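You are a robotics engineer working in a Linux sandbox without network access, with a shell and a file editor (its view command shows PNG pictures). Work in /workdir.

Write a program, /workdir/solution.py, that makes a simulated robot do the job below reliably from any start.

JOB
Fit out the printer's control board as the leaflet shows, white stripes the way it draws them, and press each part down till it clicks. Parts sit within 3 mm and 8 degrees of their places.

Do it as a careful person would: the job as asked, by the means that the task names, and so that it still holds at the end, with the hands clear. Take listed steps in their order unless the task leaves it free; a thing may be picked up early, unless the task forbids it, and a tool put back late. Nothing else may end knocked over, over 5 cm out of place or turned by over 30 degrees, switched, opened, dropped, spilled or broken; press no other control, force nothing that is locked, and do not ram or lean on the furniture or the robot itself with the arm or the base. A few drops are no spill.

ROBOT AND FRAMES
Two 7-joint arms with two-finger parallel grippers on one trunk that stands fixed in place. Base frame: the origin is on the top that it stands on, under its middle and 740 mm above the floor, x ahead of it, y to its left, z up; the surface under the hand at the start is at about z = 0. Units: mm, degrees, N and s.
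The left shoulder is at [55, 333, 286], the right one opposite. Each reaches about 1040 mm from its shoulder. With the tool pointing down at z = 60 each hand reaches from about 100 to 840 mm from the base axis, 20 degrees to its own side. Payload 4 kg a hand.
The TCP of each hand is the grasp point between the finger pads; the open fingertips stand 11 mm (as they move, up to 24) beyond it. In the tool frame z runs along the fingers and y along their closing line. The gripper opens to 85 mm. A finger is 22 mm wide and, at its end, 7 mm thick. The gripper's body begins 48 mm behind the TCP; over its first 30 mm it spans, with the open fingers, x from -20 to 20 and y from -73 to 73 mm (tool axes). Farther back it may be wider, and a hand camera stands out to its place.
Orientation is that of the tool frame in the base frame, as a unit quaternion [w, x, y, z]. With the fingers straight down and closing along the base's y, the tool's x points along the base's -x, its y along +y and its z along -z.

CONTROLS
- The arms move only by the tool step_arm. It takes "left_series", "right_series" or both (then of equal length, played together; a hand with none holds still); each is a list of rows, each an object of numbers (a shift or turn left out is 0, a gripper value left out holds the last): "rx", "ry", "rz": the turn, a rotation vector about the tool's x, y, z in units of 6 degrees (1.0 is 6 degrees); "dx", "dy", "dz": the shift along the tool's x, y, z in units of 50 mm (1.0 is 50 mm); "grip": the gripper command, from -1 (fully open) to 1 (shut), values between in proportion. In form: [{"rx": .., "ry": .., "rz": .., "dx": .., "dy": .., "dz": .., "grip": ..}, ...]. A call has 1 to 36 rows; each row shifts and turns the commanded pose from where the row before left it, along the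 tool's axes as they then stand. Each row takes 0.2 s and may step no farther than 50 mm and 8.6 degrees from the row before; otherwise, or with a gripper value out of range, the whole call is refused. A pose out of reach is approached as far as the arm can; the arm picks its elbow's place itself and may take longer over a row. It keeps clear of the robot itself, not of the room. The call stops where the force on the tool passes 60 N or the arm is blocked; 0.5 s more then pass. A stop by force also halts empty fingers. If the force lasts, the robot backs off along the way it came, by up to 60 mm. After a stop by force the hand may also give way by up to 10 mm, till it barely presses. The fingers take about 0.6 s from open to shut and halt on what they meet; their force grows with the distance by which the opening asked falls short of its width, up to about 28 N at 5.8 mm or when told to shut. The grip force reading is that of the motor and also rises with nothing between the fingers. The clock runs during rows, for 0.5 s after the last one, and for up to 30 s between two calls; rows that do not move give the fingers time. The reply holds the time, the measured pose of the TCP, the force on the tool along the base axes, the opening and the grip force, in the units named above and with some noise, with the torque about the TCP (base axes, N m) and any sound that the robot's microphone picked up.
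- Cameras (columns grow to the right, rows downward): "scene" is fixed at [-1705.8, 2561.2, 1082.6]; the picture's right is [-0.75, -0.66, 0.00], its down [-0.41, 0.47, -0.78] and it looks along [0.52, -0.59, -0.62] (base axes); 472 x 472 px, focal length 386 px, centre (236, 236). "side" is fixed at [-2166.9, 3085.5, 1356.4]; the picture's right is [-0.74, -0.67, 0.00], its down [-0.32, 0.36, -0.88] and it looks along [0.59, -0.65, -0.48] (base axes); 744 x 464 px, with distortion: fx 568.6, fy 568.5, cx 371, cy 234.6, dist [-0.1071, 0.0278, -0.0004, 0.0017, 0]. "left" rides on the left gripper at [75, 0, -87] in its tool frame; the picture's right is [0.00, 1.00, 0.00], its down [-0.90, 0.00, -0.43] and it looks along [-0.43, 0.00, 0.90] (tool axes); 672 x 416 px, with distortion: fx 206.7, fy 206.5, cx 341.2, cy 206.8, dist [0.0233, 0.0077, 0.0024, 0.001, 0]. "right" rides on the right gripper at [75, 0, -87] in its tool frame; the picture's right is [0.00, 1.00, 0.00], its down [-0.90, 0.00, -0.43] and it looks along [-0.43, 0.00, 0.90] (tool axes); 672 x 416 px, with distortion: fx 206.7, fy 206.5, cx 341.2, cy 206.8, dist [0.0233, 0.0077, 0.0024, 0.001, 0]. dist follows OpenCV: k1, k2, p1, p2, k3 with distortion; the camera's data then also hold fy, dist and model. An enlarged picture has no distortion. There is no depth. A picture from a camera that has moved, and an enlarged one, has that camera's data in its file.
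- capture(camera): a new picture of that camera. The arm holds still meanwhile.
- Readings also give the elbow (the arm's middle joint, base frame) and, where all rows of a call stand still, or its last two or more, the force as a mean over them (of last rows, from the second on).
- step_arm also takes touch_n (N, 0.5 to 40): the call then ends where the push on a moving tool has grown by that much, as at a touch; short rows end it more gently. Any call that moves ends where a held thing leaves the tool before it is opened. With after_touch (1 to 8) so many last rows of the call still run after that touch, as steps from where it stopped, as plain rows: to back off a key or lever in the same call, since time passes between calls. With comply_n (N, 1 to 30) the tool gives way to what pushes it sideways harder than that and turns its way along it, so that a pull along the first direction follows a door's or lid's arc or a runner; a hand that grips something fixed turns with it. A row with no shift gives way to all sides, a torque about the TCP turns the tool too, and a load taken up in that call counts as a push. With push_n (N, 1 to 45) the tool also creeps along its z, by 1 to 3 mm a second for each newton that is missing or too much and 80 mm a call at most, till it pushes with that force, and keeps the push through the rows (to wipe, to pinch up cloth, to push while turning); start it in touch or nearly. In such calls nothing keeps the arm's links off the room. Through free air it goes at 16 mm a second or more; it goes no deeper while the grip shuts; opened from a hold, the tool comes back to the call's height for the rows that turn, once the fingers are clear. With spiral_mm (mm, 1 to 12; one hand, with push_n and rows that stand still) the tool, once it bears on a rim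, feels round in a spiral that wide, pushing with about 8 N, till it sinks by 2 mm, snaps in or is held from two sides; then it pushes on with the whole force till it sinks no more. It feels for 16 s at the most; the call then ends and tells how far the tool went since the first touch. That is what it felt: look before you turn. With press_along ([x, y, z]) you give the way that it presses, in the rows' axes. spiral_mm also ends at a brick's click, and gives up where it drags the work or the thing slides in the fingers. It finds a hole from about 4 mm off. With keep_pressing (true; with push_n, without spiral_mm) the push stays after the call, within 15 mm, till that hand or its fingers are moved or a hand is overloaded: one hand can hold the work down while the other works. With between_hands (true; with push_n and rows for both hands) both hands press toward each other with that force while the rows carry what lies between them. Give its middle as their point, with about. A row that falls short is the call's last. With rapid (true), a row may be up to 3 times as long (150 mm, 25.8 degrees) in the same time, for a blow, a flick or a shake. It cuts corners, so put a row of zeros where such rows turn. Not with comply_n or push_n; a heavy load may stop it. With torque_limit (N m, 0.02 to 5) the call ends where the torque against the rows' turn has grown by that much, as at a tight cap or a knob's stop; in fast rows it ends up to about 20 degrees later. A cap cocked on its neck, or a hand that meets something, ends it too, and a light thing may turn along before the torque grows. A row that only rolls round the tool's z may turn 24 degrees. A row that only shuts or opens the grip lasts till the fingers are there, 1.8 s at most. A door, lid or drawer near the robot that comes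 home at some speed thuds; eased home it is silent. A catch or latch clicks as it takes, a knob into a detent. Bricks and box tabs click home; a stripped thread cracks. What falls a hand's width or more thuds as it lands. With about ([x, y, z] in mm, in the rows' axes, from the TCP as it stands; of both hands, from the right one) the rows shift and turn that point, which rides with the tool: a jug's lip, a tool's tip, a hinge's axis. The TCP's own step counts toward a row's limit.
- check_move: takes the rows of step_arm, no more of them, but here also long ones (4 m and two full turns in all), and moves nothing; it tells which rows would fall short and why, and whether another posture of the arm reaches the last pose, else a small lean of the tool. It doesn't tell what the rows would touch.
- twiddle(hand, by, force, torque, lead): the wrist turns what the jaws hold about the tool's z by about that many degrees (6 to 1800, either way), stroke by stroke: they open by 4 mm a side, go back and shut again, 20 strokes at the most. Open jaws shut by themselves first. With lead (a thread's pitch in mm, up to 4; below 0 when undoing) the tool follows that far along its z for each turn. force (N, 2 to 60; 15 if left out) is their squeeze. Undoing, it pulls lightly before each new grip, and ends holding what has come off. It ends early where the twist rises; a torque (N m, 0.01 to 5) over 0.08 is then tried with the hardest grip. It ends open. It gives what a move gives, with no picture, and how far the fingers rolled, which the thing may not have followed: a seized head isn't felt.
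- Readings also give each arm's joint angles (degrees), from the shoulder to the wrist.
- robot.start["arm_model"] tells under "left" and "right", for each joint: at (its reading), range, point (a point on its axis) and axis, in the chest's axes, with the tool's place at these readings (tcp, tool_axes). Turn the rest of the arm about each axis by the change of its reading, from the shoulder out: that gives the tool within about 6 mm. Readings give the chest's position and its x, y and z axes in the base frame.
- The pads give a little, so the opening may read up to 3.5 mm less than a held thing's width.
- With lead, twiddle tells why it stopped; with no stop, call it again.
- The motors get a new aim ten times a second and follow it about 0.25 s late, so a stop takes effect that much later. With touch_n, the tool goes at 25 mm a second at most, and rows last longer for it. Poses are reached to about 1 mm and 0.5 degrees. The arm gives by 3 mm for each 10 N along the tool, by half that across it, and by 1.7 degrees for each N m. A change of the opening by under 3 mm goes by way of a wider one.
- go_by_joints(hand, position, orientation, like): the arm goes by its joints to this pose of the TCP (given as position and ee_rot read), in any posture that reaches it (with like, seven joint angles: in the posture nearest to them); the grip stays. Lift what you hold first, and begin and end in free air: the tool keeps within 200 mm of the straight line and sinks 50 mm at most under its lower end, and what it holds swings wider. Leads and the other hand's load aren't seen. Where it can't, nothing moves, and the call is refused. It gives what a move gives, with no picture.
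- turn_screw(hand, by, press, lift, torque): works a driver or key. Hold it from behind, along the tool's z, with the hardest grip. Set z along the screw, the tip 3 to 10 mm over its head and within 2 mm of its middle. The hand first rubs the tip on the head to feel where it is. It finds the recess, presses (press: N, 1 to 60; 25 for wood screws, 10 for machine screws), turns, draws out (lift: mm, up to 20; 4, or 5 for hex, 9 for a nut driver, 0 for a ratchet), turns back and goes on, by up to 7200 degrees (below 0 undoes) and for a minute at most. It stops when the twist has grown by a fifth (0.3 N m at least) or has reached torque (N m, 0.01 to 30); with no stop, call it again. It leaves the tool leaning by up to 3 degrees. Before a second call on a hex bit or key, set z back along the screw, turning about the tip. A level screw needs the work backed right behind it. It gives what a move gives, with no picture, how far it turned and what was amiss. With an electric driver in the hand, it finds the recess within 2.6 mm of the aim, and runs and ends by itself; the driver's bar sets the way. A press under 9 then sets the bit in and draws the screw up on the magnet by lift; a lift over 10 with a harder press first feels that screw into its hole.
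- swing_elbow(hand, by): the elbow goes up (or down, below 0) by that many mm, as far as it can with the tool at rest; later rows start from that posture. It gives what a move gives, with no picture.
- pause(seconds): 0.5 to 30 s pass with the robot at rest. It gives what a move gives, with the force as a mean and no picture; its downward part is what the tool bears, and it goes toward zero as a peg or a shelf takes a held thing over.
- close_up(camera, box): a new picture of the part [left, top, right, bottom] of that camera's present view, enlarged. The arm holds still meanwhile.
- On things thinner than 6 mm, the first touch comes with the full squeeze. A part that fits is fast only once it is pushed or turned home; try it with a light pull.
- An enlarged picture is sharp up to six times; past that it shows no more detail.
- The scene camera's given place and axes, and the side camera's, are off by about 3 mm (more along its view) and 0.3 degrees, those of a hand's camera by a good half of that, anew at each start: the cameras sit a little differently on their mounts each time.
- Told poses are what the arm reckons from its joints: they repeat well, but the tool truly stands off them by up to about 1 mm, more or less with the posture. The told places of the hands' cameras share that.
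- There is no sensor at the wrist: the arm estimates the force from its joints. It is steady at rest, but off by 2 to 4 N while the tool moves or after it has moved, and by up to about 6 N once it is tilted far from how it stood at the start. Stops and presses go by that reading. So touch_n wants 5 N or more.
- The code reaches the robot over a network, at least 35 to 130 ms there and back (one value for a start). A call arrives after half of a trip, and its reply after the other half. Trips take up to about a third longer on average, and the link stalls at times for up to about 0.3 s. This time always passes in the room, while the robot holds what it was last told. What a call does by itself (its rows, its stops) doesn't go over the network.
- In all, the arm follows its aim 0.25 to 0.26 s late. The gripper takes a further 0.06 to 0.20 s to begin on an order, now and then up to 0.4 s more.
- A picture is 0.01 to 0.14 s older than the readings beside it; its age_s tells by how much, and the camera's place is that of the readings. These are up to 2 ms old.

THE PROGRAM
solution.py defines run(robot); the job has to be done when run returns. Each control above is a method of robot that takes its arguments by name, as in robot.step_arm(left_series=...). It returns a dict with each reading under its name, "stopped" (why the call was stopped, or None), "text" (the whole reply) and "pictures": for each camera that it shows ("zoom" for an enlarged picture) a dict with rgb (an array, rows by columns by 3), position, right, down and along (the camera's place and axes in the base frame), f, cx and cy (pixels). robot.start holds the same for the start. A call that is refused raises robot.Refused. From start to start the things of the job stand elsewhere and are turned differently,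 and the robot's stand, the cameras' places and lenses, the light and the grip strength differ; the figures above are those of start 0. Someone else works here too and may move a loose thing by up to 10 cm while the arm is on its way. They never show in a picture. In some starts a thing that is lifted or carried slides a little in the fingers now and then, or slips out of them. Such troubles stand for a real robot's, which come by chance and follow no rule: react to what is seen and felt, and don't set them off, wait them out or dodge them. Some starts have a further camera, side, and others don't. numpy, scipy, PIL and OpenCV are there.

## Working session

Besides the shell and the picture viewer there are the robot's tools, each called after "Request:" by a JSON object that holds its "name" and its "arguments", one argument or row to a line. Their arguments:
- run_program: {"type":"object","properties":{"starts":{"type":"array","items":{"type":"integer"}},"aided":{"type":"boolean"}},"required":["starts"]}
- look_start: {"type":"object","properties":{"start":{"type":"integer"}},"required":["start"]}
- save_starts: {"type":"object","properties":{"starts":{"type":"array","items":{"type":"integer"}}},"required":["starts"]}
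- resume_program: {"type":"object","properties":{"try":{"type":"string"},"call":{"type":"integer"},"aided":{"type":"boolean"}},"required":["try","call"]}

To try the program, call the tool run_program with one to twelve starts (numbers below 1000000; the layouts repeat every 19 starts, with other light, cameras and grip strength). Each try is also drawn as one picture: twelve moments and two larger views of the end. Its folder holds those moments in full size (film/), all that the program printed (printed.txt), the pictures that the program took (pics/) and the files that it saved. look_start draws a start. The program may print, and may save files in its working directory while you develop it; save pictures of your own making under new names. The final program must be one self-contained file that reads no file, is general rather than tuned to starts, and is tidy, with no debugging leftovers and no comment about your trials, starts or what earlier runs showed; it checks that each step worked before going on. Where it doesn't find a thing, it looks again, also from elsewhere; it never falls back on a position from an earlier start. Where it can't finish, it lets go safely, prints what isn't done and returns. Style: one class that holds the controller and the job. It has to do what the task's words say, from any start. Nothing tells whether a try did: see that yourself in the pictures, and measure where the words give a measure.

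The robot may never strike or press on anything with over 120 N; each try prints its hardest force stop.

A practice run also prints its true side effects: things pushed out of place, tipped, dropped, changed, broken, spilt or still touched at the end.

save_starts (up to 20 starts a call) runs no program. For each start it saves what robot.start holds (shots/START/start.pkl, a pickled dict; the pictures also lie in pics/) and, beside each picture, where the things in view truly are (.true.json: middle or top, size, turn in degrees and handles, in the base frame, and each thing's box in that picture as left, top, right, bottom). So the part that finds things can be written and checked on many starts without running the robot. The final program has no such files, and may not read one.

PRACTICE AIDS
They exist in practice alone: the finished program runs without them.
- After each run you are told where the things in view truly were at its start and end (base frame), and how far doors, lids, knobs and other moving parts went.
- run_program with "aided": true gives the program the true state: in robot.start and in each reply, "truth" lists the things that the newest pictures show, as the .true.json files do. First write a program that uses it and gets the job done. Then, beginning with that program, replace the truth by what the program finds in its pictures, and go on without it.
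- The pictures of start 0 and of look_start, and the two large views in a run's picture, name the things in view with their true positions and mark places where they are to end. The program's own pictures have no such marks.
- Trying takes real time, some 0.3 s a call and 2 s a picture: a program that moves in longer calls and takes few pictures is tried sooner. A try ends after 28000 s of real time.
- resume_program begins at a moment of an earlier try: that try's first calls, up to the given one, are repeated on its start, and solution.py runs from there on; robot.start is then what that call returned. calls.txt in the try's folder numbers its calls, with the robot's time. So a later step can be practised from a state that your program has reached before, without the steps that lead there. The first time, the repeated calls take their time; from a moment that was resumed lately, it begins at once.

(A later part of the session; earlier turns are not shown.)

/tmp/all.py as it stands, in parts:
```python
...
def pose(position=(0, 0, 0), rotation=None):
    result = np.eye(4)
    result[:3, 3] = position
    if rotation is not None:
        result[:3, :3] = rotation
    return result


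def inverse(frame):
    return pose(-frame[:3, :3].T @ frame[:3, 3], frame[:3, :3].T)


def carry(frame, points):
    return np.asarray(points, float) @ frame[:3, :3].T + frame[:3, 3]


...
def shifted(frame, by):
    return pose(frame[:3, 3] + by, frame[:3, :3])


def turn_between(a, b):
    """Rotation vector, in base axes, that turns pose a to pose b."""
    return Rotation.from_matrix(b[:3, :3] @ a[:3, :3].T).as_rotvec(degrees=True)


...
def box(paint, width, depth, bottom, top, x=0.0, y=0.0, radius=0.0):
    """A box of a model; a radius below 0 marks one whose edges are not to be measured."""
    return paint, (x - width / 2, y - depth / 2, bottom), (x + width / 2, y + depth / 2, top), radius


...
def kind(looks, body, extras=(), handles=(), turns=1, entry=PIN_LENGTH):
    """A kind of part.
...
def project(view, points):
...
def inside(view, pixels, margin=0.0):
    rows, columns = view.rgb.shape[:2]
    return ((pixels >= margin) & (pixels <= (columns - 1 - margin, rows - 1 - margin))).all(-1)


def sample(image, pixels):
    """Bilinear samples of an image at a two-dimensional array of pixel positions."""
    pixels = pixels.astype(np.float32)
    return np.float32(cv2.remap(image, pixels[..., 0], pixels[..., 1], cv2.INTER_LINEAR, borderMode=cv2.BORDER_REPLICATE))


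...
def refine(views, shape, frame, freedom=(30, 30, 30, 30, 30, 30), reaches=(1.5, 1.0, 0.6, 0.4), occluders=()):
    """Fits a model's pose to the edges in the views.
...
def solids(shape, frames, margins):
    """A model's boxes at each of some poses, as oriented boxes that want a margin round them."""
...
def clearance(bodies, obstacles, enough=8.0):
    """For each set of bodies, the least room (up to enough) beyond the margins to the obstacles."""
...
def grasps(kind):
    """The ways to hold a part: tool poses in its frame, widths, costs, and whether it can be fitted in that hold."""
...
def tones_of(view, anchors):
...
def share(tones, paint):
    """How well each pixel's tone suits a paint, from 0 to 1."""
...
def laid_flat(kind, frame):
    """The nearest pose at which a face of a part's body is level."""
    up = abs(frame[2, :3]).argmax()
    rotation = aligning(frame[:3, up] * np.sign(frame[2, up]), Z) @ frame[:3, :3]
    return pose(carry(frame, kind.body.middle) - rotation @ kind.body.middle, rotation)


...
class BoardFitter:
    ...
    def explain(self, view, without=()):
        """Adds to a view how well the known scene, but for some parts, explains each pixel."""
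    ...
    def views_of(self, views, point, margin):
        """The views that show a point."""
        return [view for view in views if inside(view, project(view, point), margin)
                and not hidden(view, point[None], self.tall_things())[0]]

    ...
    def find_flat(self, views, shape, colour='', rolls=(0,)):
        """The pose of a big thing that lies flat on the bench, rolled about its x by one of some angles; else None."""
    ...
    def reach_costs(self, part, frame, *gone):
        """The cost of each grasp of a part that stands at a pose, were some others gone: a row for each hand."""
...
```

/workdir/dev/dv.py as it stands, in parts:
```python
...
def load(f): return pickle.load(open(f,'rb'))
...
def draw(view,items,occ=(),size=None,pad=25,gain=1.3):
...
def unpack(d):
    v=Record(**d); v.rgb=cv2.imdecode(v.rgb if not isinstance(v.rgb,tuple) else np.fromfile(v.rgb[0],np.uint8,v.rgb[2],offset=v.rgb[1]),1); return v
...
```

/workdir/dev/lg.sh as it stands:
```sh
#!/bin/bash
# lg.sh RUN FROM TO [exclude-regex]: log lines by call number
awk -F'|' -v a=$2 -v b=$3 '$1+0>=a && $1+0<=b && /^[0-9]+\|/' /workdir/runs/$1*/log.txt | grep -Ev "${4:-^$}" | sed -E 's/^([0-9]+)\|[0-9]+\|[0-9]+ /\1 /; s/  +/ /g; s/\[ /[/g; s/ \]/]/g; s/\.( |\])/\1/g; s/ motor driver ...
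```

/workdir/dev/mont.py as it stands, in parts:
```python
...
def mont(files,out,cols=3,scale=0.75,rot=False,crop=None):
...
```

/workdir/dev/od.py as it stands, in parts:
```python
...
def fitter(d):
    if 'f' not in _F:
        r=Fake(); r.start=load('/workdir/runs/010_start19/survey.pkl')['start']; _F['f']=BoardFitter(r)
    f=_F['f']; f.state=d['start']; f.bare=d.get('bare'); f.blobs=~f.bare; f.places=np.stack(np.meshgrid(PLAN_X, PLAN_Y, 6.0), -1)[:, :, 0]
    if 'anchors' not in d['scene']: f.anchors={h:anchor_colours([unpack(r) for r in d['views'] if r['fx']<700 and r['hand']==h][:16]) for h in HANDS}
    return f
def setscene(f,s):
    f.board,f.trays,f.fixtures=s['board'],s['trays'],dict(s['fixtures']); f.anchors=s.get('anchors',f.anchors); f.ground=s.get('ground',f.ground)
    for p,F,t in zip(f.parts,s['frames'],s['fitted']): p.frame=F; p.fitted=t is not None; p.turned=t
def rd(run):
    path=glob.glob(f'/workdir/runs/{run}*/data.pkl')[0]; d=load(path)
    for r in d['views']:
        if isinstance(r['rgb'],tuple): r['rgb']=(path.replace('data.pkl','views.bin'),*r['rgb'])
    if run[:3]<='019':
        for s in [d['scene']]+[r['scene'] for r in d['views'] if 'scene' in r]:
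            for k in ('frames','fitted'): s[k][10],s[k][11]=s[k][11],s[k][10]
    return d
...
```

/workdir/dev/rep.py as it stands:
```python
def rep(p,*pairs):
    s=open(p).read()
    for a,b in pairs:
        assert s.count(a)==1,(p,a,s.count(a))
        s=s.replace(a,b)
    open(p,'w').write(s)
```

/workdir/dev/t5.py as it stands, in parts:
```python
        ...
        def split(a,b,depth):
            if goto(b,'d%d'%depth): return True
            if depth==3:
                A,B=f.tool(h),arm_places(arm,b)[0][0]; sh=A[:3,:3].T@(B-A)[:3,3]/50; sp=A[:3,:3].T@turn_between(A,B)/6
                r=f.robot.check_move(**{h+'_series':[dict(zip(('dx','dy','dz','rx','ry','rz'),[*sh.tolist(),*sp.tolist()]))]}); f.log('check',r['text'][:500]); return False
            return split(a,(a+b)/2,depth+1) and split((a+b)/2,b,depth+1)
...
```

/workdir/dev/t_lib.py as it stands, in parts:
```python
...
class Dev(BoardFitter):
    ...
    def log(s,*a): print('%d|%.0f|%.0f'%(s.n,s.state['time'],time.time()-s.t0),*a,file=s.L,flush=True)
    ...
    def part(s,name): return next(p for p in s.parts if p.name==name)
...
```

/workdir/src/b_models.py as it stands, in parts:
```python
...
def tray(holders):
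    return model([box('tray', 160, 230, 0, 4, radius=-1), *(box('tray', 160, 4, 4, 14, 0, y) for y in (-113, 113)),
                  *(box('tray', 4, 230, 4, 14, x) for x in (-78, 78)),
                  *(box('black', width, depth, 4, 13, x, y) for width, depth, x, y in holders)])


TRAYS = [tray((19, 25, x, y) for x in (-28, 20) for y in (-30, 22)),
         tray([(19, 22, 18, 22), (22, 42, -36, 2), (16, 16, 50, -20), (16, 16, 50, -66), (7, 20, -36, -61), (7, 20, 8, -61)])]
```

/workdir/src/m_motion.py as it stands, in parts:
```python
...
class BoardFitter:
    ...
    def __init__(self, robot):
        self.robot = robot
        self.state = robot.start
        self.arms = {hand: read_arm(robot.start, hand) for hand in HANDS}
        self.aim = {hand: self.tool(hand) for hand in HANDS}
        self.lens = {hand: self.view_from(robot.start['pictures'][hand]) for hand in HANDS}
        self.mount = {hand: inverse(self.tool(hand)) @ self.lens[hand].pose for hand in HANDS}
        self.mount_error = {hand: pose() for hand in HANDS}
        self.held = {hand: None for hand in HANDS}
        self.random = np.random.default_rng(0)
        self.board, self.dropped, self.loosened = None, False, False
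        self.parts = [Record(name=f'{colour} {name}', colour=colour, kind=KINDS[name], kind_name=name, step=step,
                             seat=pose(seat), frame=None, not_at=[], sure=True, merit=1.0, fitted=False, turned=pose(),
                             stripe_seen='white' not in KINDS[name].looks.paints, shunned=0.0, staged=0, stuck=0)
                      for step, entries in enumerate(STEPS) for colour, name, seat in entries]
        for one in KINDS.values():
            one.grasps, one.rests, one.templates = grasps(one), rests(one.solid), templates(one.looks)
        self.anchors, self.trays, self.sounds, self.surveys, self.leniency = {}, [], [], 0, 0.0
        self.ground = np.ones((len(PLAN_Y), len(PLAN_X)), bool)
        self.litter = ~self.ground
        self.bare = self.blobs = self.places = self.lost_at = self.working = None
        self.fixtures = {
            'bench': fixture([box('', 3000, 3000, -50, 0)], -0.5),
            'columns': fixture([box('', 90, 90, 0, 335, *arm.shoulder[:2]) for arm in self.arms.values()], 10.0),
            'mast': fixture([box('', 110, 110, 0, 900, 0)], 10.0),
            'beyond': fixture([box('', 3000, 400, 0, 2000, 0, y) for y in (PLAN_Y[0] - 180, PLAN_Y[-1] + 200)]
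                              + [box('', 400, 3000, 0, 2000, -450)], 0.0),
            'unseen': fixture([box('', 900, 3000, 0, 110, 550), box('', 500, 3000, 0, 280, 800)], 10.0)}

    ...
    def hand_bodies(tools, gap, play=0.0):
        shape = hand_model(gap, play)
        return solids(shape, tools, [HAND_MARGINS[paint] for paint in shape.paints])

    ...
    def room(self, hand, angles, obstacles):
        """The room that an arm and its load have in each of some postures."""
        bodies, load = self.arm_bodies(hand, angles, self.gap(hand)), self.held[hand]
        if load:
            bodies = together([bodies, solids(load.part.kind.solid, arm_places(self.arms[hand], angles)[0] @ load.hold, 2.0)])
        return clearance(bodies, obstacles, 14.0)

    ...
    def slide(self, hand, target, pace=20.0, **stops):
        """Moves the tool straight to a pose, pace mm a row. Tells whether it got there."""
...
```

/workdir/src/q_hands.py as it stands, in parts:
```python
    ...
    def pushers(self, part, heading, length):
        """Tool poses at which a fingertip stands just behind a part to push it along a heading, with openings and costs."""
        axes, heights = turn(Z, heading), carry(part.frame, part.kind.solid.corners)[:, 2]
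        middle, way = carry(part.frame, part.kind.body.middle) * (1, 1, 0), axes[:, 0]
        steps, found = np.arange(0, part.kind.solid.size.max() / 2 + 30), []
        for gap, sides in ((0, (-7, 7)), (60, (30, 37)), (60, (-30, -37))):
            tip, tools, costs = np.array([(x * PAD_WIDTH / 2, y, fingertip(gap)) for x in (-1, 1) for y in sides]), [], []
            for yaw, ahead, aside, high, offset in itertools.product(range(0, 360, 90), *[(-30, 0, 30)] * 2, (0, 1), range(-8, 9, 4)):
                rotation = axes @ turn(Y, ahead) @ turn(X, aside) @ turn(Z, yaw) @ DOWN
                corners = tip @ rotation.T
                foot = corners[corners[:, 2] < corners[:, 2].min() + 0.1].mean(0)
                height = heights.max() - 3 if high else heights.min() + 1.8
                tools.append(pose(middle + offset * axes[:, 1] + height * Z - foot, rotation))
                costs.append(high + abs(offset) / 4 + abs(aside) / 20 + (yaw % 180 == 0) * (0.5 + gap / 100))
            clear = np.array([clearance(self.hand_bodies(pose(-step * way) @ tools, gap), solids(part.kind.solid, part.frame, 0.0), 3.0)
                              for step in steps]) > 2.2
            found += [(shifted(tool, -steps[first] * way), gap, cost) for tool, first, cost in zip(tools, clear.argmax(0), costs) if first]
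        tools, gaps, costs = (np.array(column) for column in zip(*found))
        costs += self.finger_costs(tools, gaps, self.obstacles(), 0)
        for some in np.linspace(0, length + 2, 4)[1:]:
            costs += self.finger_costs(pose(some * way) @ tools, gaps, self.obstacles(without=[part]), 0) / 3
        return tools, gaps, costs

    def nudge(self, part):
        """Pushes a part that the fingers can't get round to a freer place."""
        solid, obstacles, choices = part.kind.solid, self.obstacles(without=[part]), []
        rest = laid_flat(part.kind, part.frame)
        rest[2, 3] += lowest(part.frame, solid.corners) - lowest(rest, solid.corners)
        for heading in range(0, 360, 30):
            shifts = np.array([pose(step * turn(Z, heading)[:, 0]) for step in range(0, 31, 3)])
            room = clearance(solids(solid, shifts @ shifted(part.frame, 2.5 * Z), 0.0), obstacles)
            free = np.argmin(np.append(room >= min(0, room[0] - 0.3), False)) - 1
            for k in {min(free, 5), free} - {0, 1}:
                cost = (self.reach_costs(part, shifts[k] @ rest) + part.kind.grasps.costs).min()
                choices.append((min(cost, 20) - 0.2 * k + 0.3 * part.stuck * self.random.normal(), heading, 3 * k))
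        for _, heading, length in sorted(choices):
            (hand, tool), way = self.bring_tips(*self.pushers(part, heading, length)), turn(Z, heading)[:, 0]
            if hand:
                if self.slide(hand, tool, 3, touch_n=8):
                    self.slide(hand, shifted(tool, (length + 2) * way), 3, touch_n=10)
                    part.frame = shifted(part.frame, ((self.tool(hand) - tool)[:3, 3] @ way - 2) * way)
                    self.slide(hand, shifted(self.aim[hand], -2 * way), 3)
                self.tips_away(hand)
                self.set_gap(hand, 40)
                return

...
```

View /workdir/pics/m.png

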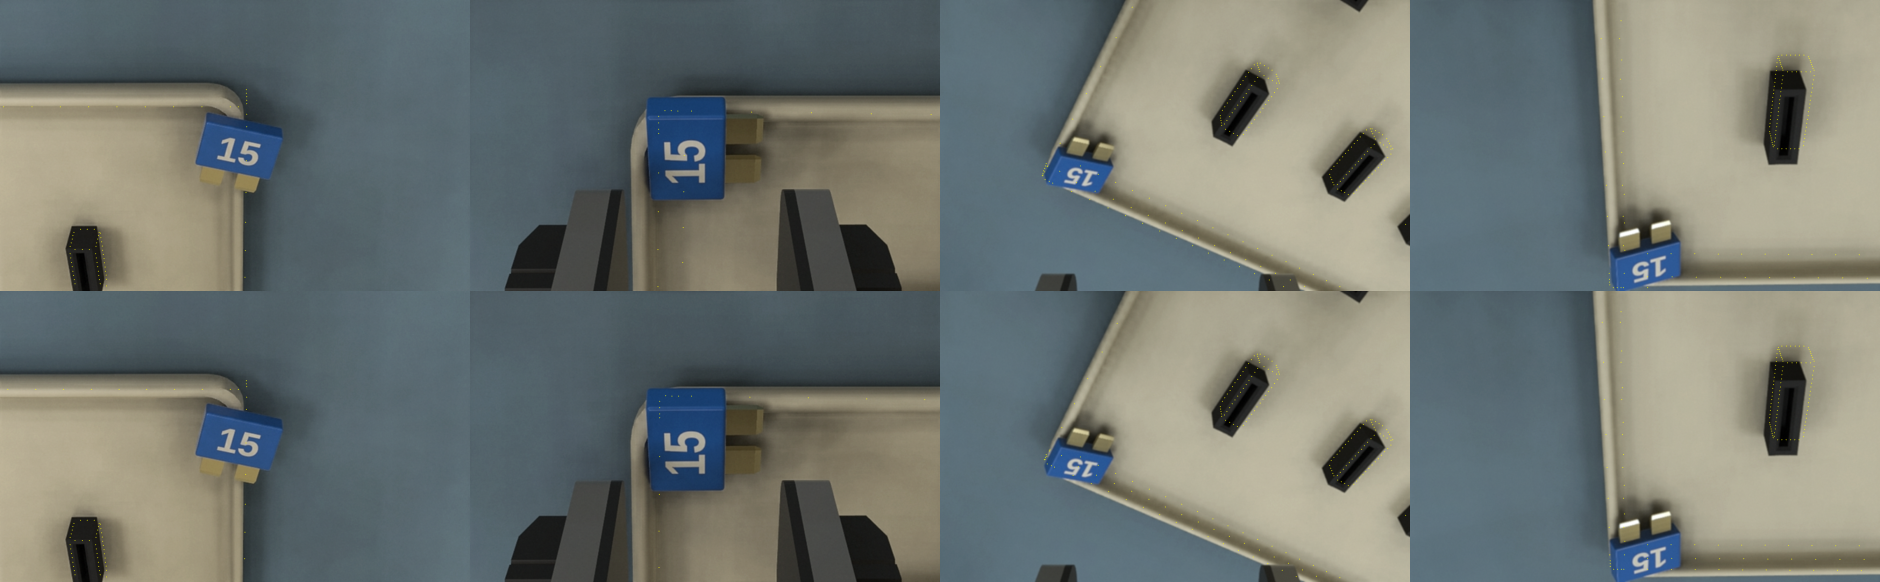

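```bash
cd /workdir && grep -l "tray" shots/*/pics/*.true.json | wc -l; python3 - <<'E'
import json,glob,collections,pickle
S=collections.Counter()
for g in glob.glob('/workdir/shots/*/pics/*.true.json'):
    dd=json.load(open(g)); dd=dd if isinstance(dd,list) else dd.get('things',dd)
    for t in dd:
        if 'tray' in t['name']: S[str({k:v for k,v in t.items() if k not in('box','centre','yaw')})]+=1
        elif t.get('tilt',0) not in (0,90) or t.get('foot_top_z',[0])[0] not in (0,4): S[g.split('/')[3]+str({k:v for k,v in t.items() if k not in('box','size')})]+=1
for k,v in S.items(): print(v,k)
E
grep -h -o "'name': '[a-z ]*tray'[^}]*}" -r runs/00*/printed.txt | head -3
```

```text
40
4 3{'name': 'green motor driver', 'centre': [388.0, 205.0, 11.0], 'yaw': 123.0, 'tilt': 180, 'foot_top_z': [4.0, 18.0]}
4 3{'name': 'red motor driver', 'centre': [253.0, 302.0, 11.0], 'yaw': -143.0, 'tilt': 180, 'foot_top_z': [4.0, 18.0]}
4 3{'name': 'processor module', 'centre': [359.0, -178.0, 15.0], 'yaw': 175.0, 'tilt': 12, 'foot_top_z': [3.0, 27.0]}
4 3{'name': 'red fuse', 'centre': [211.0, -181.0, 9.0], 'yaw': 177.0, 'tilt': 107, 'foot_top_z': [4.0, 14.0]}
4 8{'name': 'orange motor driver', 'centre': [290.0, 229.0, 15.0], 'yaw': 150.0, 'tilt': 22, 'foot_top_z': [3.0, 27.0]}
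32 {'name': 'right module tray', 'size': [160.0, 230.0, 14.0], 'tilt': 0, 'foot_top_z': [0.0, 14.0]}
4 5{'name': 'red motor driver', 'centre': [362.0, 328.0, 7.0], 'yaw': -115.0, 'tilt': 180, 'foot_top_z': [0.0, 14.0]}
4 5{'name': 'processor module', 'centre': [423.0, -384.0, 15.0], 'yaw': 160.0, 'tilt': 12, 'foot_top_z': [3.0, 27.0]}
4 17{'name': 'green motor driver', 'centre': [440.0, 18.0, 7.0], 'yaw': -170.0, 'tilt': 180, 'foot_top_z': [0.0, 14.0]}
4 17{'name': 'orange motor driver', 'centre': [274.0, 97.0, 11.0], 'yaw': -114.0, 'tilt': 180, 'foot_top_z': [4.0, 18.0]}
20 {'name': 'left module tray', 'size': [160.0, 230.0, 14.0], 'tilt': 0, 'foot_top_z': [0.0, 14.0]}
4 9{'name': 'red motor driver', 'centre': [452.0, 253.0, 11.0], 'yaw': 126.0, 'tilt': 180, 'foot_top_z': [4.0, 18.0]}
4 9{'name': 'processor module', 'centre': [280.0, -187.0, 17.0], 'yaw': 65.0, 'tilt': 0, 'foot_top_z': [10.0, 25.0]}
4 9{'name': 'blue fuse', 'centre': [232.0, -203.0, 11.0], 'yaw': 103.0, 'tilt': 74, 'foot_top_z': [2.0, 19.0]}
4 2{'name': 'orange motor driver', 'centre': [244.0, 321.0, 14.0], 'yaw': 176.0, 'tilt': 22, 'foot_top_z': [3.0, 25.0]}
4 11{'name': 'blue fuse', 'centre': [268.0, -22.0, 13.0], 'yaw': -111.0, 'tilt': 90, 'foot_top_z': [10.0, 15.0]}
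4 13{'name': 'processor module', 'centre': [227.0, -280.0, 7.0], 'yaw': -177.0, 'tilt': 180, 'foot_top_z': [0.0, 15.0]}
4 6{'name': 'green motor driver', 'centre': [437.0, 354.0, 15.0], 'yaw': 103.0, 'tilt': 35, 'foot_top_z': [2.0, 28.0]}
4 14{'name': 'purple motor driver', 'centre': [200.0, 414.0, 7.0], 'yaw': 169.0, 'tilt': 180, 'foot_top_z': [0.0, 14.0]}
4 14{'name': 'red fuse', 'centre': [314.0, -282.0, 12.0], 'yaw': 90.0, 'tilt': 132, 'foot_top_z': [0.0, 23.0]}
4 7{'name': 'green motor driver', 'centre': [446.0, 212.0, 11.0], 'yaw': -128.0, 'tilt': 180, 'foot_top_z': [4.0, 18.0]}
4 7{'name': 'processor module', 'centre': [408.0, -240.0, 13.0], 'yaw': -24.0, 'tilt': 18, 'foot_top_z': [-1.0, 27.0]}
4 7{'name': 'blue fuse', 'centre': [396.0, -334.0, 11.0], 'yaw': -155.0, 'tilt': 124, 'foot_top_z': [4.0, 19.0]}
4 15{'name': 'purple motor driver', 'centre': [417.0, 419.0, 13.0], 'yaw': 36.0, 'tilt': 28, 'foot_top_z': [3.0, 24.0]}
4 15{'name': 'processor module', 'centre': [306.0, 19.0, 13.0], 'yaw': -26.0, 'tilt': 7, 'foot_top_z': [4.0, 23.0]}
4 15{'name': 'red fuse', 'centre': [393.0, -26.0, 11.0], 'yaw': 35.0, 'tilt': 124, 'foot_top_z': [4.0, 19.0]}
4 12{'name': 'red motor driver', 'centre': [454.0, 330.0, 15.0], 'yaw': -168.0, 'tilt': 30, 'foot_top_z': [3.0, 27.0]}
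4 16{'name': 'red fuse', 'centre': [354.0, -255.0, 9.0], 'yaw': -86.0, 'tilt': 108, 'foot_top_z': [4.0, 15.0]}
4 4{'name': 'blue fuse', 'centre': [402.0, -203.0, 11.0], 'yaw': 1.0, 'tilt': 61, 'foot_top_z': [1.0, 21.0]}
'name': 'right module tray', 'centre': [391.0, -184.0, 7.0], 'size': [160.0, 230.0, 14.0], 'yaw': -93.0, 'tilt': 0, 'foot_top_z': [0.0, 14.0]}
'name': 'left module tray', 'centre': [368.0, 300.0, 7.0], 'size': [160.0, 230.0, 14.0], 'yaw': -90.0, 'tilt': 0, 'foot_top_z': [0.0, 14.0]}
```

```bash
cd /workdir && cat > /tmp/q.py <<'E'
exec(open('/workdir/dev/od.py').read())
import collections
L=collections.defaultdict(list)
for run in ('027_start144','027_start147','027_start136','027_start149'):
  d=rd(run); f=fitter(d); sc=d['scene']
  for r in d['views']:
    if r['fx']<600 or 'scene' not in r: continue
    v=None
    for shape,F in r['scene']['trays']:
      eye=carry(inverse(F),r['pose'][:3,3])
      if eye[2]>260: continue
      for ax,sg in ((0,1),(0,-1),(1,1),(1,-1)):
        H=(80,115)[ax]; o=1-ax; Ho=(80,115)[o]-15
        if v is None: v=unpack(r); v.tones=tones_of(v,sc['anchors'][v.hand]); B=share(v.tones,'bench'); T=share(v.tones,'tray')
        us=np.arange(-12,12,.05); ss=np.arange(-Ho,Ho,2.)
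        P=np.zeros((len(ss),len(us),3)); P[...,ax]=sg*(H+us); P[...,o]=ss[:,None]; P[...,2]=10
        px=project(v,carry(F,P)); ok=inside(v,px).all(1)
        if ok.sum()<8: continue
        b=sample(B,px[ok]); t=sample(T,px[ok]); good=(b[:,-40:].mean(1)>.8)&(t[:,:120].mean(1)>.7)
        if good.sum()<8: continue
        blue=sample(v.rgb.astype(np.float32),px[ok][good]); m=np.median(np.log(blue[...,2]+6)-np.log(blue[...,0]+6),0)
        th=(m[:100].mean()+m[-40:].mean())/2; u=us[np.flatnonzero(m<th).max()]
        slope=(u+H-sg*eye[ax])/(eye[2]-10)   # du per -dz
        L[(run[-3:],len(shape.boxes),ax,sg)].append((round(slope,2),round(u,1)))
for k,v in sorted(L.items()):
    v=np.array(sorted(v)); print(k,len(v),v[::max(1,len(v)//7)].tolist())
E
python3 /tmp/q.py
```

```text
('136', 9, 0, -1) 6 [[-0.71, 6.0], [-0.32, 2.3], [0.16, 0.2], [0.16, 0.4], [0.18, 0.2], [0.69, -0.3]]
('136', 9, 0, 1) 3 [[0.74, -0.5], [1.01, -1.0], [1.01, -0.5]]
('136', 9, 1, -1) 1 [[0.63, -0.1]]
('136', 9, 1, 1) 2 [[-0.1, 1.3], [-0.03, 0.5]]
('136', 11, 0, -1) 8 [[-0.44, 3.7], [-0.17, 1.3], [0.17, 0.2], [0.18, 0.2], [0.69, 0.6], [0.78, 0.8], [0.8, 1.0], [0.95, 1.0]]
('136', 11, 0, 1) 8 [[-0.16, -0.3], [-0.15, -0.4], [0.26, -0.3], [0.51, -0.4], [0.7, -1.2], [2.97, 2.3], [4.01, 2.3], [6.01, 4.1]]
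('136', 11, 1, -1) 10 [[-0.42, 1.7], [-0.33, 1.1], [-0.31, -0.3], [-0.13, -1.1], [-0.11, -1.1], [0.1, -1.4], [0.27, -0.7], [0.4, -0.9], [0.57, -1.2], [0.58, -0.9]]
('136', 11, 1, 1) 1 [[-0.05, 2.0]]
('144', 9, 0, -1) 1 [[4.69, 2.7]]
('144', 9, 0, 1) 4 [[-0.64, 4.3], [-0.38, 2.1], [-0.32, 1.4], [0.61, -0.4]]
('144', 9, 1, -1) 1 [[1.29, -1.2]]
('144', 9, 1, 1) 5 [[0.06, 0.8], [0.06, 0.8], [0.4, 1.2], [0.42, 0.9], [0.47, 0.4]]
('144', 11, 0, -1) 16 [[-0.75, 5.9], [-0.48, 4.7], [-0.2, 1.8], [-0.14, 1.8], [-0.14, 2.0], [-0.14, 2.1], [0.02, -0.4], [0.07, 1.3]]
('144', 11, 0, 1) 1 [[-0.0, 0.3]]
('144', 11, 1, -1) 15 [[-0.66, 9.2], [-0.45, 3.5], [-0.39, 3.1], [-0.25, 4.4], [0.7, 2.0], [0.78, 2.2], [0.78, 2.3], [0.78, 2.8]]
('147', 9, 0, -1) 5 [[-0.67, 4.4], [-0.41, 2.8], [0.22, -0.4], [0.58, 0.1], [3.26, -0.3]]
('147', 9, 0, 1) 3 [[-0.47, 3.6], [-0.03, 0.6], [5.67, 0.3]]
('147', 9, 1, -1) 2 [[0.44, -0.3], [0.7, -0.2]]
('147', 9, 1, 1) 7 [[-0.43, 3.5], [-0.41, 3.4], [-0.22, 2.7], [0.74, 0.7], [0.78, 1.0], [0.95, 1.1], [4.38, -1.2]]
('147', 11, 0, -1) 1 [[-0.21, 2.4]]
('147', 11, 0, 1) 5 [[-0.57, 4.5], [-0.32, 2.1], [-0.3, 2.6], [0.07, -0.6], [0.13, 0.4]]
('149', 9, 0, -1) 3 [[-0.38, 2.7], [-0.34, 2.7], [0.55, 0.2]]
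('149', 9, 0, 1) 2 [[-0.42, 3.1], [0.52, -0.5]]
('149', 9, 1, -1) 5 [[0.07, -0.8], [0.34, -0.6], [0.59, 0.9], [0.69, 0.2], [0.83, -0.3]]
('149', 11, 0, -1) 5 [[-0.87, 5.1], [-0.34, 0.5], [0.57, -0.8], [0.62, -0.8], [0.63, -0.6]]
('149', 11, 0, 1) 4 [[0.4, 0.6], [0.44, 1.2], [0.46, 1.2], [0.57, 0.8]]
('149', 11, 1, -1) 1 [[0.57, -1.6]]
('149', 11, 1, 1) 3 [[-0.28, 3.3], [0.34, 1.3], [0.67, 1.1]]
```

```bash
cd /workdir && cat > /tmp/e.py <<'E'
exec(open('/workdir/dev/rep.py').read())
rep('src/b_models.py',("box('tray', 160, 4, 4, 14, 0, y)","box('tray', 160, 4, 4, 10, 0, y)"),("box('tray', 4, 230, 4, 14, x)","box('tray', 4, 230, 4, 10, x)"))
E
python3 /tmp/e.py; cat > /tmp/q.py <<'E'
exec(open('/workdir/dev/od.py').read())
ims=[]
for run in ('027_start144','027_start147','027_start136','027_start149'):
  d=rd(run); f=fitter(d); sc=d['scene']; setscene(f,sc); f.board=None; f.trays=[]
  for p in f.parts: p.frame=None; p.fitted=False
  vs=[unpack(r) for r in d['views'][:40] if r['fx']<700][:32]
  for v in vs: f.explain(v)
  for shape,(_,old) in zip(TRAYS,sc['trays']):
    F=f.find_flat(vs,shape); sup=refine(f.views_of(vs,F[:3,3],-100),shape,F,(1,1,.1,.1,.1,1),(2,))[1]
    print(run,'old',old[:3,3].round(1),'new',F[:3,3].round(1),'dyaw %.2f'%turn_between(old,F)[2],'s %.2f'%sup)
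    c=[r for r in d['views'] if r['fx']>600 and 'point' in r and abs(carry(inverse(F),r['point'])[:2]).max()<70]
    for r in c[:2]: ims.append(cv2.resize(draw(unpack(r),[(shape,F)],gain=1.1),(470,291),interpolation=cv2.INTER_AREA))
mont(ims[:12],'pics/m.png',4,1)
E
python3 /tmp/q.py
```

```text
027_start144 old [359.7 417.8  -0.4] new [359.6 417.8   0. ] dyaw 0.05 s 0.74
027_start144 old [ 368.2 -100.2   -0. ] new [ 368.6 -100.2   -0.1] dyaw 0.09 s 0.70
027_start147 old [337.8 315.4  -0.3] new [337.8 315.7  -0.2] dyaw 0.21 s 0.63
027_start147 old [ 366.2 -200.1    0.2] new [ 367.1 -200.8    0.2] dyaw -0.10 s 0.75
027_start136 old [318.3 249.3  -0.3] new [318.1 249.3  -0.4] dyaw 0.01 s 0.73
027_start136 old [ 315.  -242.3   -0.6] new [ 314.6 -241.9   -0.5] dyaw 0.15 s 0.58
027_start149 old [317.7 349.6  -0.4] new [317.5 349.2   0.1] dyaw 0.37 s 0.62
027_start149 old [ 331.2 -182.3   -0.5] new [ 330.9 -182.6    0.2] dyaw -0.13 s 0.69
```

View /workdir/pics/m.png

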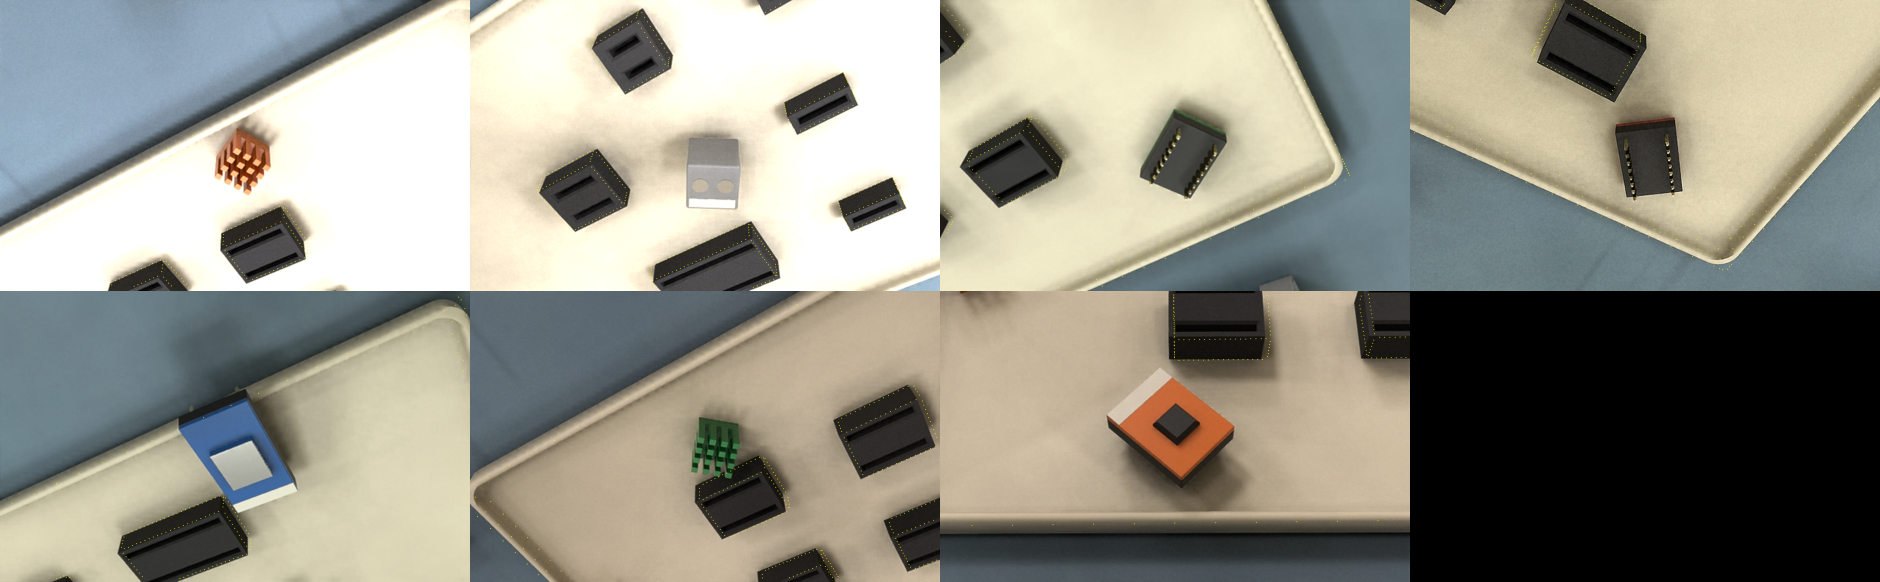

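```bash
cd /workdir && cat > /tmp/e.py <<'E'
exec(open('/workdir/dev/rep.py').read())
rep('src/q_hands.py',("""            clear = np.array([clearance(self.hand_bodies(pose(-step * way) @ tools, gap), solids(part.kind.solid, part.frame, 0.0), 3.0)
                              for step in steps]) > 2.2
            found += [(shifted(tool, -steps[first] * way), gap, cost) for tool, first, cost in zip(tools, clear.argmax(0), costs) if first]
""","""            room = np.array([clearance(self.hand_bodies(pose(-step * way) @ tools, gap), solids(part.kind.solid, part.frame, 0.0), 3.0)
                             for step in steps])
            found += [(shifted(tool, -steps[first] * way), gap, cost + (np.inf if bite < 1.5 else max(0, 3 - bite)))
                      for tool, first, bite, cost in zip(tools, (room > 2.2).argmax(0), -room.min(0), costs) if first]
"""),
("""        rest = laid_flat(part.kind, part.frame)
        rest[2, 3] +=""","""        rest, here = laid_flat(part.kind, part.frame), carry(part.frame, solid.middle)
        rest[2, 3] +="""),
("""            for k in {min(free, 5), free} - {0, 1}:
                cost = (self.reach_costs(part, shifts[k] @ rest) + part.kind.grasps.costs).min()
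                choices.append((min(cost, 20) - 0.2 * k + 0.3 * part.stuck * self.random.normal(), heading, 3 * k))
""","""            in_vain = sum(tried == heading and np.linalg.norm(here - place) < 4 for place, tried in part.pushes)
            for k in {min(free, 5), free} - {0, 1}:
                cost = min((self.reach_costs(part, shifts[k] @ rest) + part.kind.grasps.costs).min(), 20) + 10 * in_vain
                choices.append((cost - 0.2 * k + 0.3 * part.stuck * self.random.normal(), heading, 3 * k))
"""),
("""            if hand:
                if self.slide(hand, tool, 3, touch_n=8):""","""            if hand:
                part.pushes.append((here, heading))
                if self.slide(hand, tool, 3, touch_n=8):"""))
rep('src/m_motion.py',("frame=None, not_at=[], sure=True","frame=None, not_at=[], pushes=[], sure=True"))
E
python3 /tmp/e.py; W=190 dev/lg.sh 027_start143 491 577 'slide True|hold True|press_in True|snap|board True|seat True True|! step_arm stopped|None n0' | head -40;  W=190 dev/lg.sh 027_start139 126 160 'snap|! step_arm stopped|None n0' | head -40
```

```text
491 FITTED red fuse
491 ===== blue fuse blue fuse c[118.2 47.6 2.8] up[1 0 0] yaw157
491 plan blue fuse right w19 lean75 c3.8 cost 18.8 STAGE blue fuse c[224 356 2.7] up[1 0 0] yaw150 (9s)
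495 sight d[0.1 -0.1 0] [0 0 0.3] f0.90 c0.96
497 sight d[-0.1 0.3 -0.1] [0 0 -0.1] f0.97 c0.94
499 set_gap gap 18.7 force 34 F[0.3 0.7 0.9]
502 plan blue fuse right w19 lean75 c4.6 cost 19.5 STAGE blue fuse c[160 -124 2.7] up[1 0 0] yaw-120
507 slide False z25.2 err[0.4 0.2 1.2] F[-1 2 0] stopped in row 5 (right hand): the force on the tool changed by as much as was asked; the commanded pose now lies on the row's line, as far a
512 sight d[0.4 0.4 0.1] [0 0 0.2] f0.93 c0.96
512 plan blue fuse right w19 lean-30 c7.3 cost 10.4 SEAT
516 sight d[0.8 0.4 0] [0 0 0] f0.94 c0.96
518 sight d[-0.2 -0.1 0] [0 0 -0.2] f0.95 c0.96
520 set_gap gap 18.7 force 32 F[1.1 3 2.9]
523 plan blue fuse right w19 lean-30 c5.6 cost 6.9 SEAT
523 travel FAILED right [327 215 103] z[0.5 0.04 -0.87] x[-0.87 -0.06 -0.5] from [36 75 -50 85 27 100 143]
523 plan blue fuse right w19 lean-30 c5.6 cost 6.9 SEAT
523 travel FAILED right [327 215 103] z[0.5 0.04 -0.87] x[-0.87 -0.06 -0.5] from [36 75 -50 85 27 100 143]
523 plan blue fuse right w19 lean-30 c7.3 cost 25.5 STAGE blue fuse c[96 -92 2.7] up[1 0 0] yaw-150 (9s)
532 sight d[0.3 -0.2 0.2] [0 0 0.9] f0.98 c0.97
532 plan blue fuse right w19 lean-30 c6.1 cost 9.0 SEAT
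535 sight d[0.1 0 0] [0 0 -0.1] f0.95 c0.96
537 sight d[-0.2 0.1 0] [0 0 -0.1] f0.90 c0.96
539 set_gap gap 18.7 force 34 F[0.5 1.2 0.4]
542 plan blue fuse right w19 lean-30 c4.4 cost 6.1 SEAT
542 travel FAILED right [327 215 101] z[0.5 0.04 -0.87] x[-0.86 -0.06 -0.5] from [37 63 -26 95 -3 80 152]
542 plan blue fuse right w19 lean-30 c4.4 cost 6.1 SEAT
542 travel FAILED right [327 215 101] z[0.5 0.04 -0.87] x[-0.86 -0.06 -0.5] from [37 63 -26 95 -3 80 152]
542 plan blue fuse right w19 lean-30 c6.2 cost 25.8 STAGE blue fuse c[80 -124 2.7] up[1 0 0] yaw180
551 sight d[0.2 -0.3 0.1] [0 0 0] f0.72 c0.96
551 plan blue fuse right w19 lean-30 c7.3 cost 10.2 SEAT
554 sight d[-0.1 0 0] [0 0 0] f0.63 c0.96
556 sight d[-0.3 0.2 0.1] [0 0 0] f0.62 c0.93
558 set_gap gap 18.7 force 34 F[1.6 1 2.3]
561 plan blue fuse right w19 lean-30 c5.2 cost 7.0 SEAT
577 FITTED blue fuse
577 ===== greyP greyP c[340.5 -163.4 11.6] up[0 0 1] yaw36
577 plan greyP right w16 lean0 c0.7 cost 1.5 SEAT
126 seat True True [0 0.1 -0.2] [1.2 3.6 0] f0.72
126 FITTED purpleD
126 ===== greenD greenD c[437.5 354.4 15.8] up[0 -0.56 0.83] yaw103
126 plan greenD right w19 lean0 c1.5 cost 2.3 SEAT
129 sight d[0.4 -0.3 -0.5] [-0.1 0 0.1] f0.95 c0.95
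131 sight d[0.9 0.1 -0.3] [-0.2 -0.2 -0.4] f0.98 c0.64
132 slide True z35.3 err[0.6 -0.7 0] F[3 3 -2] 
133 set_gap gap 19.2 force 40 F[3.9 2.2 -2.6]
136 hold True [-0.7 0.1 -0.7] [0.3 -0.5 -0.5] f1.00 
136 plan greenD right w19 lean0 c1.5 cost 2.0 SEAT
138 board True [0 -0.1 0] yaw 0.07 z0.5 s0.79
139 hold True [-0.8 0.1 -0.7] [0.4 -0.9 -0.5] f0.98 
141 hold True [0.1 0 0] [0.1 0.3 -0.2] f0.98 
142 board True [-0.2 0 -0.2] yaw -0.07 z0.3 s0.72
143 slide True z63.8 err[0.3 0.4 -0.1] F[3 0 -2] 
144 slide True z54.8 err[0.7 0.9 5] F[2 -2 6] 
145 slide True z50.8 err[1.3 1.7 9.2] F[1 -4 14] 
146 slide True z47.8 err[1.9 2.3 11.8] F[1 -4 18] 
148 press_in False at [0.2 -1 -0.7] [] (14s)
149 slide True z55.1 err[0.2 0 -0.5] F[2 1 0] 
154 set_gap gap 0.0 force 32 F[4.2 1.4 -2]
156 bring_tips right n76 at [332.3 115.2 63.5] z[0 0 -1] y[0.95 -0.3 0] gap 0
157 slide True z66.5 err[-0.1 0 0.3] F[2 0 -2] 
158 slide True z56.5 err[0 0.5 6.5] F[0 -2 10] 
160 press_home True
160 seat False True [0.1 0.1 3.1] [-1.5 0.2 0.4] f0.91
160 FITTED greenD
160 ===== redD redD c[563.3 471.6 7.1] up[0 0 1] yaw76
160 plan redD left w19 lean0 c1.7 cost 2.2 SEAT
```

```bash
cd /workdir && W=190 dev/lg.sh 027_start143 558 566 'xxxx' | head -20; cat dev/o_way.py; grep -h "travel FAILED" runs/02[567]*/log.txt | grep -v " 430\]\| 380\]" | cut -c1-170 | head -40
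```

```text
558 set_gap gap 18.7 force 34 F[1.6 1 2.3]
561 hold True [-0.3 0 0.2] [-0.1 -4.9 0.1] f1.00 
561 plan blue fuse right w19 lean-30 c5.2 cost 7.0 SEAT
564 board True [0.6 0.1 0] yaw 0.26 z1.3 s0.87
565 hold True [0 0 -0.1] [0 0.1 0] f0.75 
exec(open('/workdir/dev/od.py').read())
run,call,name=sys.argv[1:4]; d=rd(run); f=fitter(d); P={p.name:p for p in f.parts}
r=[r for r in d['views'] if r['call']<=int(call) and 'scene' in r][-1]; setscene(f,r['scene']); p=P[name]; f.working='left'
p.frame=f.settle(p.kind,r['answers'][0][1],r['pose'][:3,3],5); p.stuck=1
for q in f.parts:
    if q.turned is None: q.turned=pose()
print(p.frame[:3,3],np.isfinite(f.reach_costs(p,p.frame)).sum())
o=f.in_the_way(p); print(o and o.name)
if o:
    m=f.plan(o,f.reach_costs(o,o.frame),o.frame[:3,3]); print(m.hand,m.cost,m.stage is not None and m.stage[:3,3],o.frame[:3,3]); o.frame=m.stage
    m=f.plan(p,f.reach_costs(p,p.frame),p.frame[:3,3]); print(m and (m.hand,m.cost))
28|40|56 travel FAILED left [390. 795. 430.] z[ 0.  0. -1.] x[-0. -1.  0.] from [-91.  -2.  -1. 105.   0.  78. 120.]
268|469|774 travel FAILED left [340. 855. 430.] z[ 0.  0. -1.] x[-0. -1.  0.] from [  42.   37.    1.   93.  -15.   44. -121.]
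390|754|1246 travel FAILED left [420. 745. 430.] z[ 0.  0. -1.] x[-0. -1.  0.] from [-83.  -3.   7. 105.   0.  78. -90.]
27|42|55 travel FAILED left [390. 795. 430.] z[ 0.  0. -1.] x[-0. -1.  0.] from [ -82.   -2.    7.  105.    0.   78. -120.]
644|1201|1771 travel FAILED left [340. 855. 430.] z[ 0.  0. -1.] x[-0. -1.  0.] from [36. 35. -1. 97.  6. 59. 19.]
28|41|71 travel FAILED left [390. 795. 430.] z[ 0.  0. -1.] x[-0. -1.  0.] from [-85.  -2.   5. 105.   0.  78. 150.]
227|363|617 travel FAILED left [340. 855. 430.] z[ 0.  0. -1.] x[-0. -1.  0.] from [ 60.  41.   2.  85.  12.  49. 114.]
611|1045|1662 travel FAILED left [ 500. -112.  114.] z[ 0.01  0.46 -0.89] x[-0.01 -0.89 -0.46] from [ 14.  63. -27.  98. -33.  58. 142.]
627|1072|1697 travel FAILED left [ 207. -313.   77.] z[-0.  0. -1.] x[-0.54 -0.84 -0.  ] from [55. 59.  0. 55. 16. 88. 32.]
628|1074|1698 travel FAILED left [ 207. -313.   77.] z[-0.  0. -1.] x[0.54 0.84 0.  ] from [55. 59.  0. 55. 16. 88. 32.]
629|1075|1700 travel FAILED left [ 206. -315.   78.] z[-0.  0. -1.] x[ 0.84 -0.54 -0.  ] from [55. 59.  0. 55. 16. 88. 32.]
630|1076|1702 travel FAILED left [ 213. -320.   78.] z[-0.  0. -1.] x[-0.84  0.54  0.  ] from [55. 59.  0. 55. 16. 88. 32.]
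27|43|70 travel FAILED left [390. 795. 430.] z[ 0.  0. -1.] x[-0. -1.  0.] from [ -84.   -2.    6.  105.    0.   78. -120.]
215|404|640 travel FAILED right [338. 227. 106.] z[ 0.42 -0.27 -0.87] x[ 0.73 -0.47  0.5 ] from [ 70.  53.   2.  75. -41.  41.  84.]
215|404|641 travel FAILED right [338. 227. 106.] z[ 0.42 -0.27 -0.87] x[ 0.73 -0.47  0.5 ] from [ 70.  53.   2.  75. -41.  41.  84.]
389|659|1053 travel FAILED left [340. 855. 430.] z[ 0.  0. -1.] x[-0. -1.  0.] from [-76.  -3.  14. 105.   1.  78.  29.]
477|833|1364 travel FAILED left [420. 745. 430.] z[ 0.  0. -1.] x[-0. -1.  0.] from [  7.  24.   1. 119. -10.  48. -28.]
28|43|59 travel FAILED left [390. 795. 430.] z[ 0.  0. -1.] x[-0. -1.  0.] from [-87.  -2.   3. 105.   0.  78. 150.]
335|577|885 travel FAILED left [340. 855. 430.] z[ 0.  0. -1.] x[-0. -1.  0.] from [ -85.   -2.    5.  105.    0.   78. -120.]
27|39|55 travel FAILED left [390. 795. 430.] z[ 0.  0. -1.] x[-0. -1.  0.] from [-79.  -3.  11. 105.   0.  78. -90.]
218|435|710 travel FAILED left [340. 855. 430.] z[ 0.  0. -1.] x[-0. -1.  0.] from [-78.  -3.  11. 105.   0.  78.  60.]
294|600|926 travel FAILED left [420. 745. 430.] z[ 0.  0. -1.] x[-0. -1.  0.] from [-78.  -3.  12. 105.   0.  78. -90.]
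373|773|1213 travel FAILED left [390. 795. 430.] z[ 0.  0. -1.] x[-0. -1.  0.] from [-78.  -3.  12. 105.   0.  78. 119.]
453|958|1455 travel FAILED left [340. 855. 430.] z[ 0.  0. -1.] x[-0. -1.  0.] from [-40.  30.   1. 106.  -5.  55. -16.]
612|1209|1785 travel FAILED left [420. 745. 430.] z[ 0.  0. -1.] x[-0. -1.  0.] from [-10.  19.   0. 128.  11.  43.  32.]
898|1699|2369 travel FAILED left [390. 795. 430.] z[ 0.  0. -1.] x[-0. -1.  0.] from [-29.  17.  -2. 131. -17.  39. -49.]
28|44|73 travel FAILED left [390. 795. 430.] z[ 0.  0. -1.] x[-0. -1.  0.] from [-95.  -2.  -4. 104.  -0.  78. 120.]
173|346|537 travel FAILED right [489.  36. 104.] z[ 0.26  0.   -0.97] x[0.97 0.02 0.26] from [ 55.  41.  -2.  87.  -5.  39. 110.]
200|381|587 travel FAILED left [340. 855. 430.] z[ 0.  0. -1.] x[-0. -1.  0.] from [-82.  -2.   8. 105.   0.  78. 120.]
256|486|749 travel FAILED right [396.  36.  62.] z[-0.86 -0.   -0.5 ] x[-0.5  -0.    0.86] from [ 49.  75.  -5.  51. -38.  98. 138.]
256|486|749 travel FAILED right [396. 148.  62.] z[-0.86 -0.   -0.5 ] x[-0.5  -0.    0.86] from [ 49.  75.  -5.  51. -38.  98. 138.]
256|486|749 travel FAILED right [284. 148.  62.] z[-0.86 -0.   -0.5 ] x[-0.5  -0.    0.86] from [ 49.  75.  -5.  51. -38.  98. 138.]
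257|493|754 travel FAILED right [268.  68.  62.] z[-0.86 -0.   -0.5 ] x[-0.5  -0.    0.86] from [ 49.  75.  -5.  51. -38.  98. 138.]
502|899|1395 travel FAILED left [390. 795. 430.] z[ 0.  0. -1.] x[-0. -1.  0.] from [ 43.  35.   0.  96.  12.  41. 128.]
594|1100|1612 travel FAILED left [340. 855. 430.] z[ 0.  0. -1.] x[-0. -1.  0.] from [-85.  -2.   4. 104.   0.  78. -90.]
741|1447|2052 travel FAILED left [390. 795. 430.] z[ 0.  0. -1.] x[-0. -1.  0.] from [-85.  -3.   5. 105.   0.  78. 120.]
27|41|69 travel FAILED left [390. 795. 430.] z[ 0.  0. -1.] x[-0. -1.  0.] from [ -87.   -2.    3.  104.    0.   78. -120.]
228|421|685 travel FAILED left [340. 855. 430.] z[ 0.  0. -1.] x[-0. -1.  0.] from [  13.   62.   50.  106.  -35.   88. -149.]
444|794|1276 travel FAILED right [390. 101. 103.] z[-0. -0. -1.] x[-1. -0.  0.] from [ 54.  43.  -0.  83.   0.  54. 111.]
471|826|1320 travel FAILED left [390. 795. 430.] z[ 0.  0. -1.] x[-0. -1.  0.] from [-83.  -3.   7. 105.   0.  78.  60.]
```

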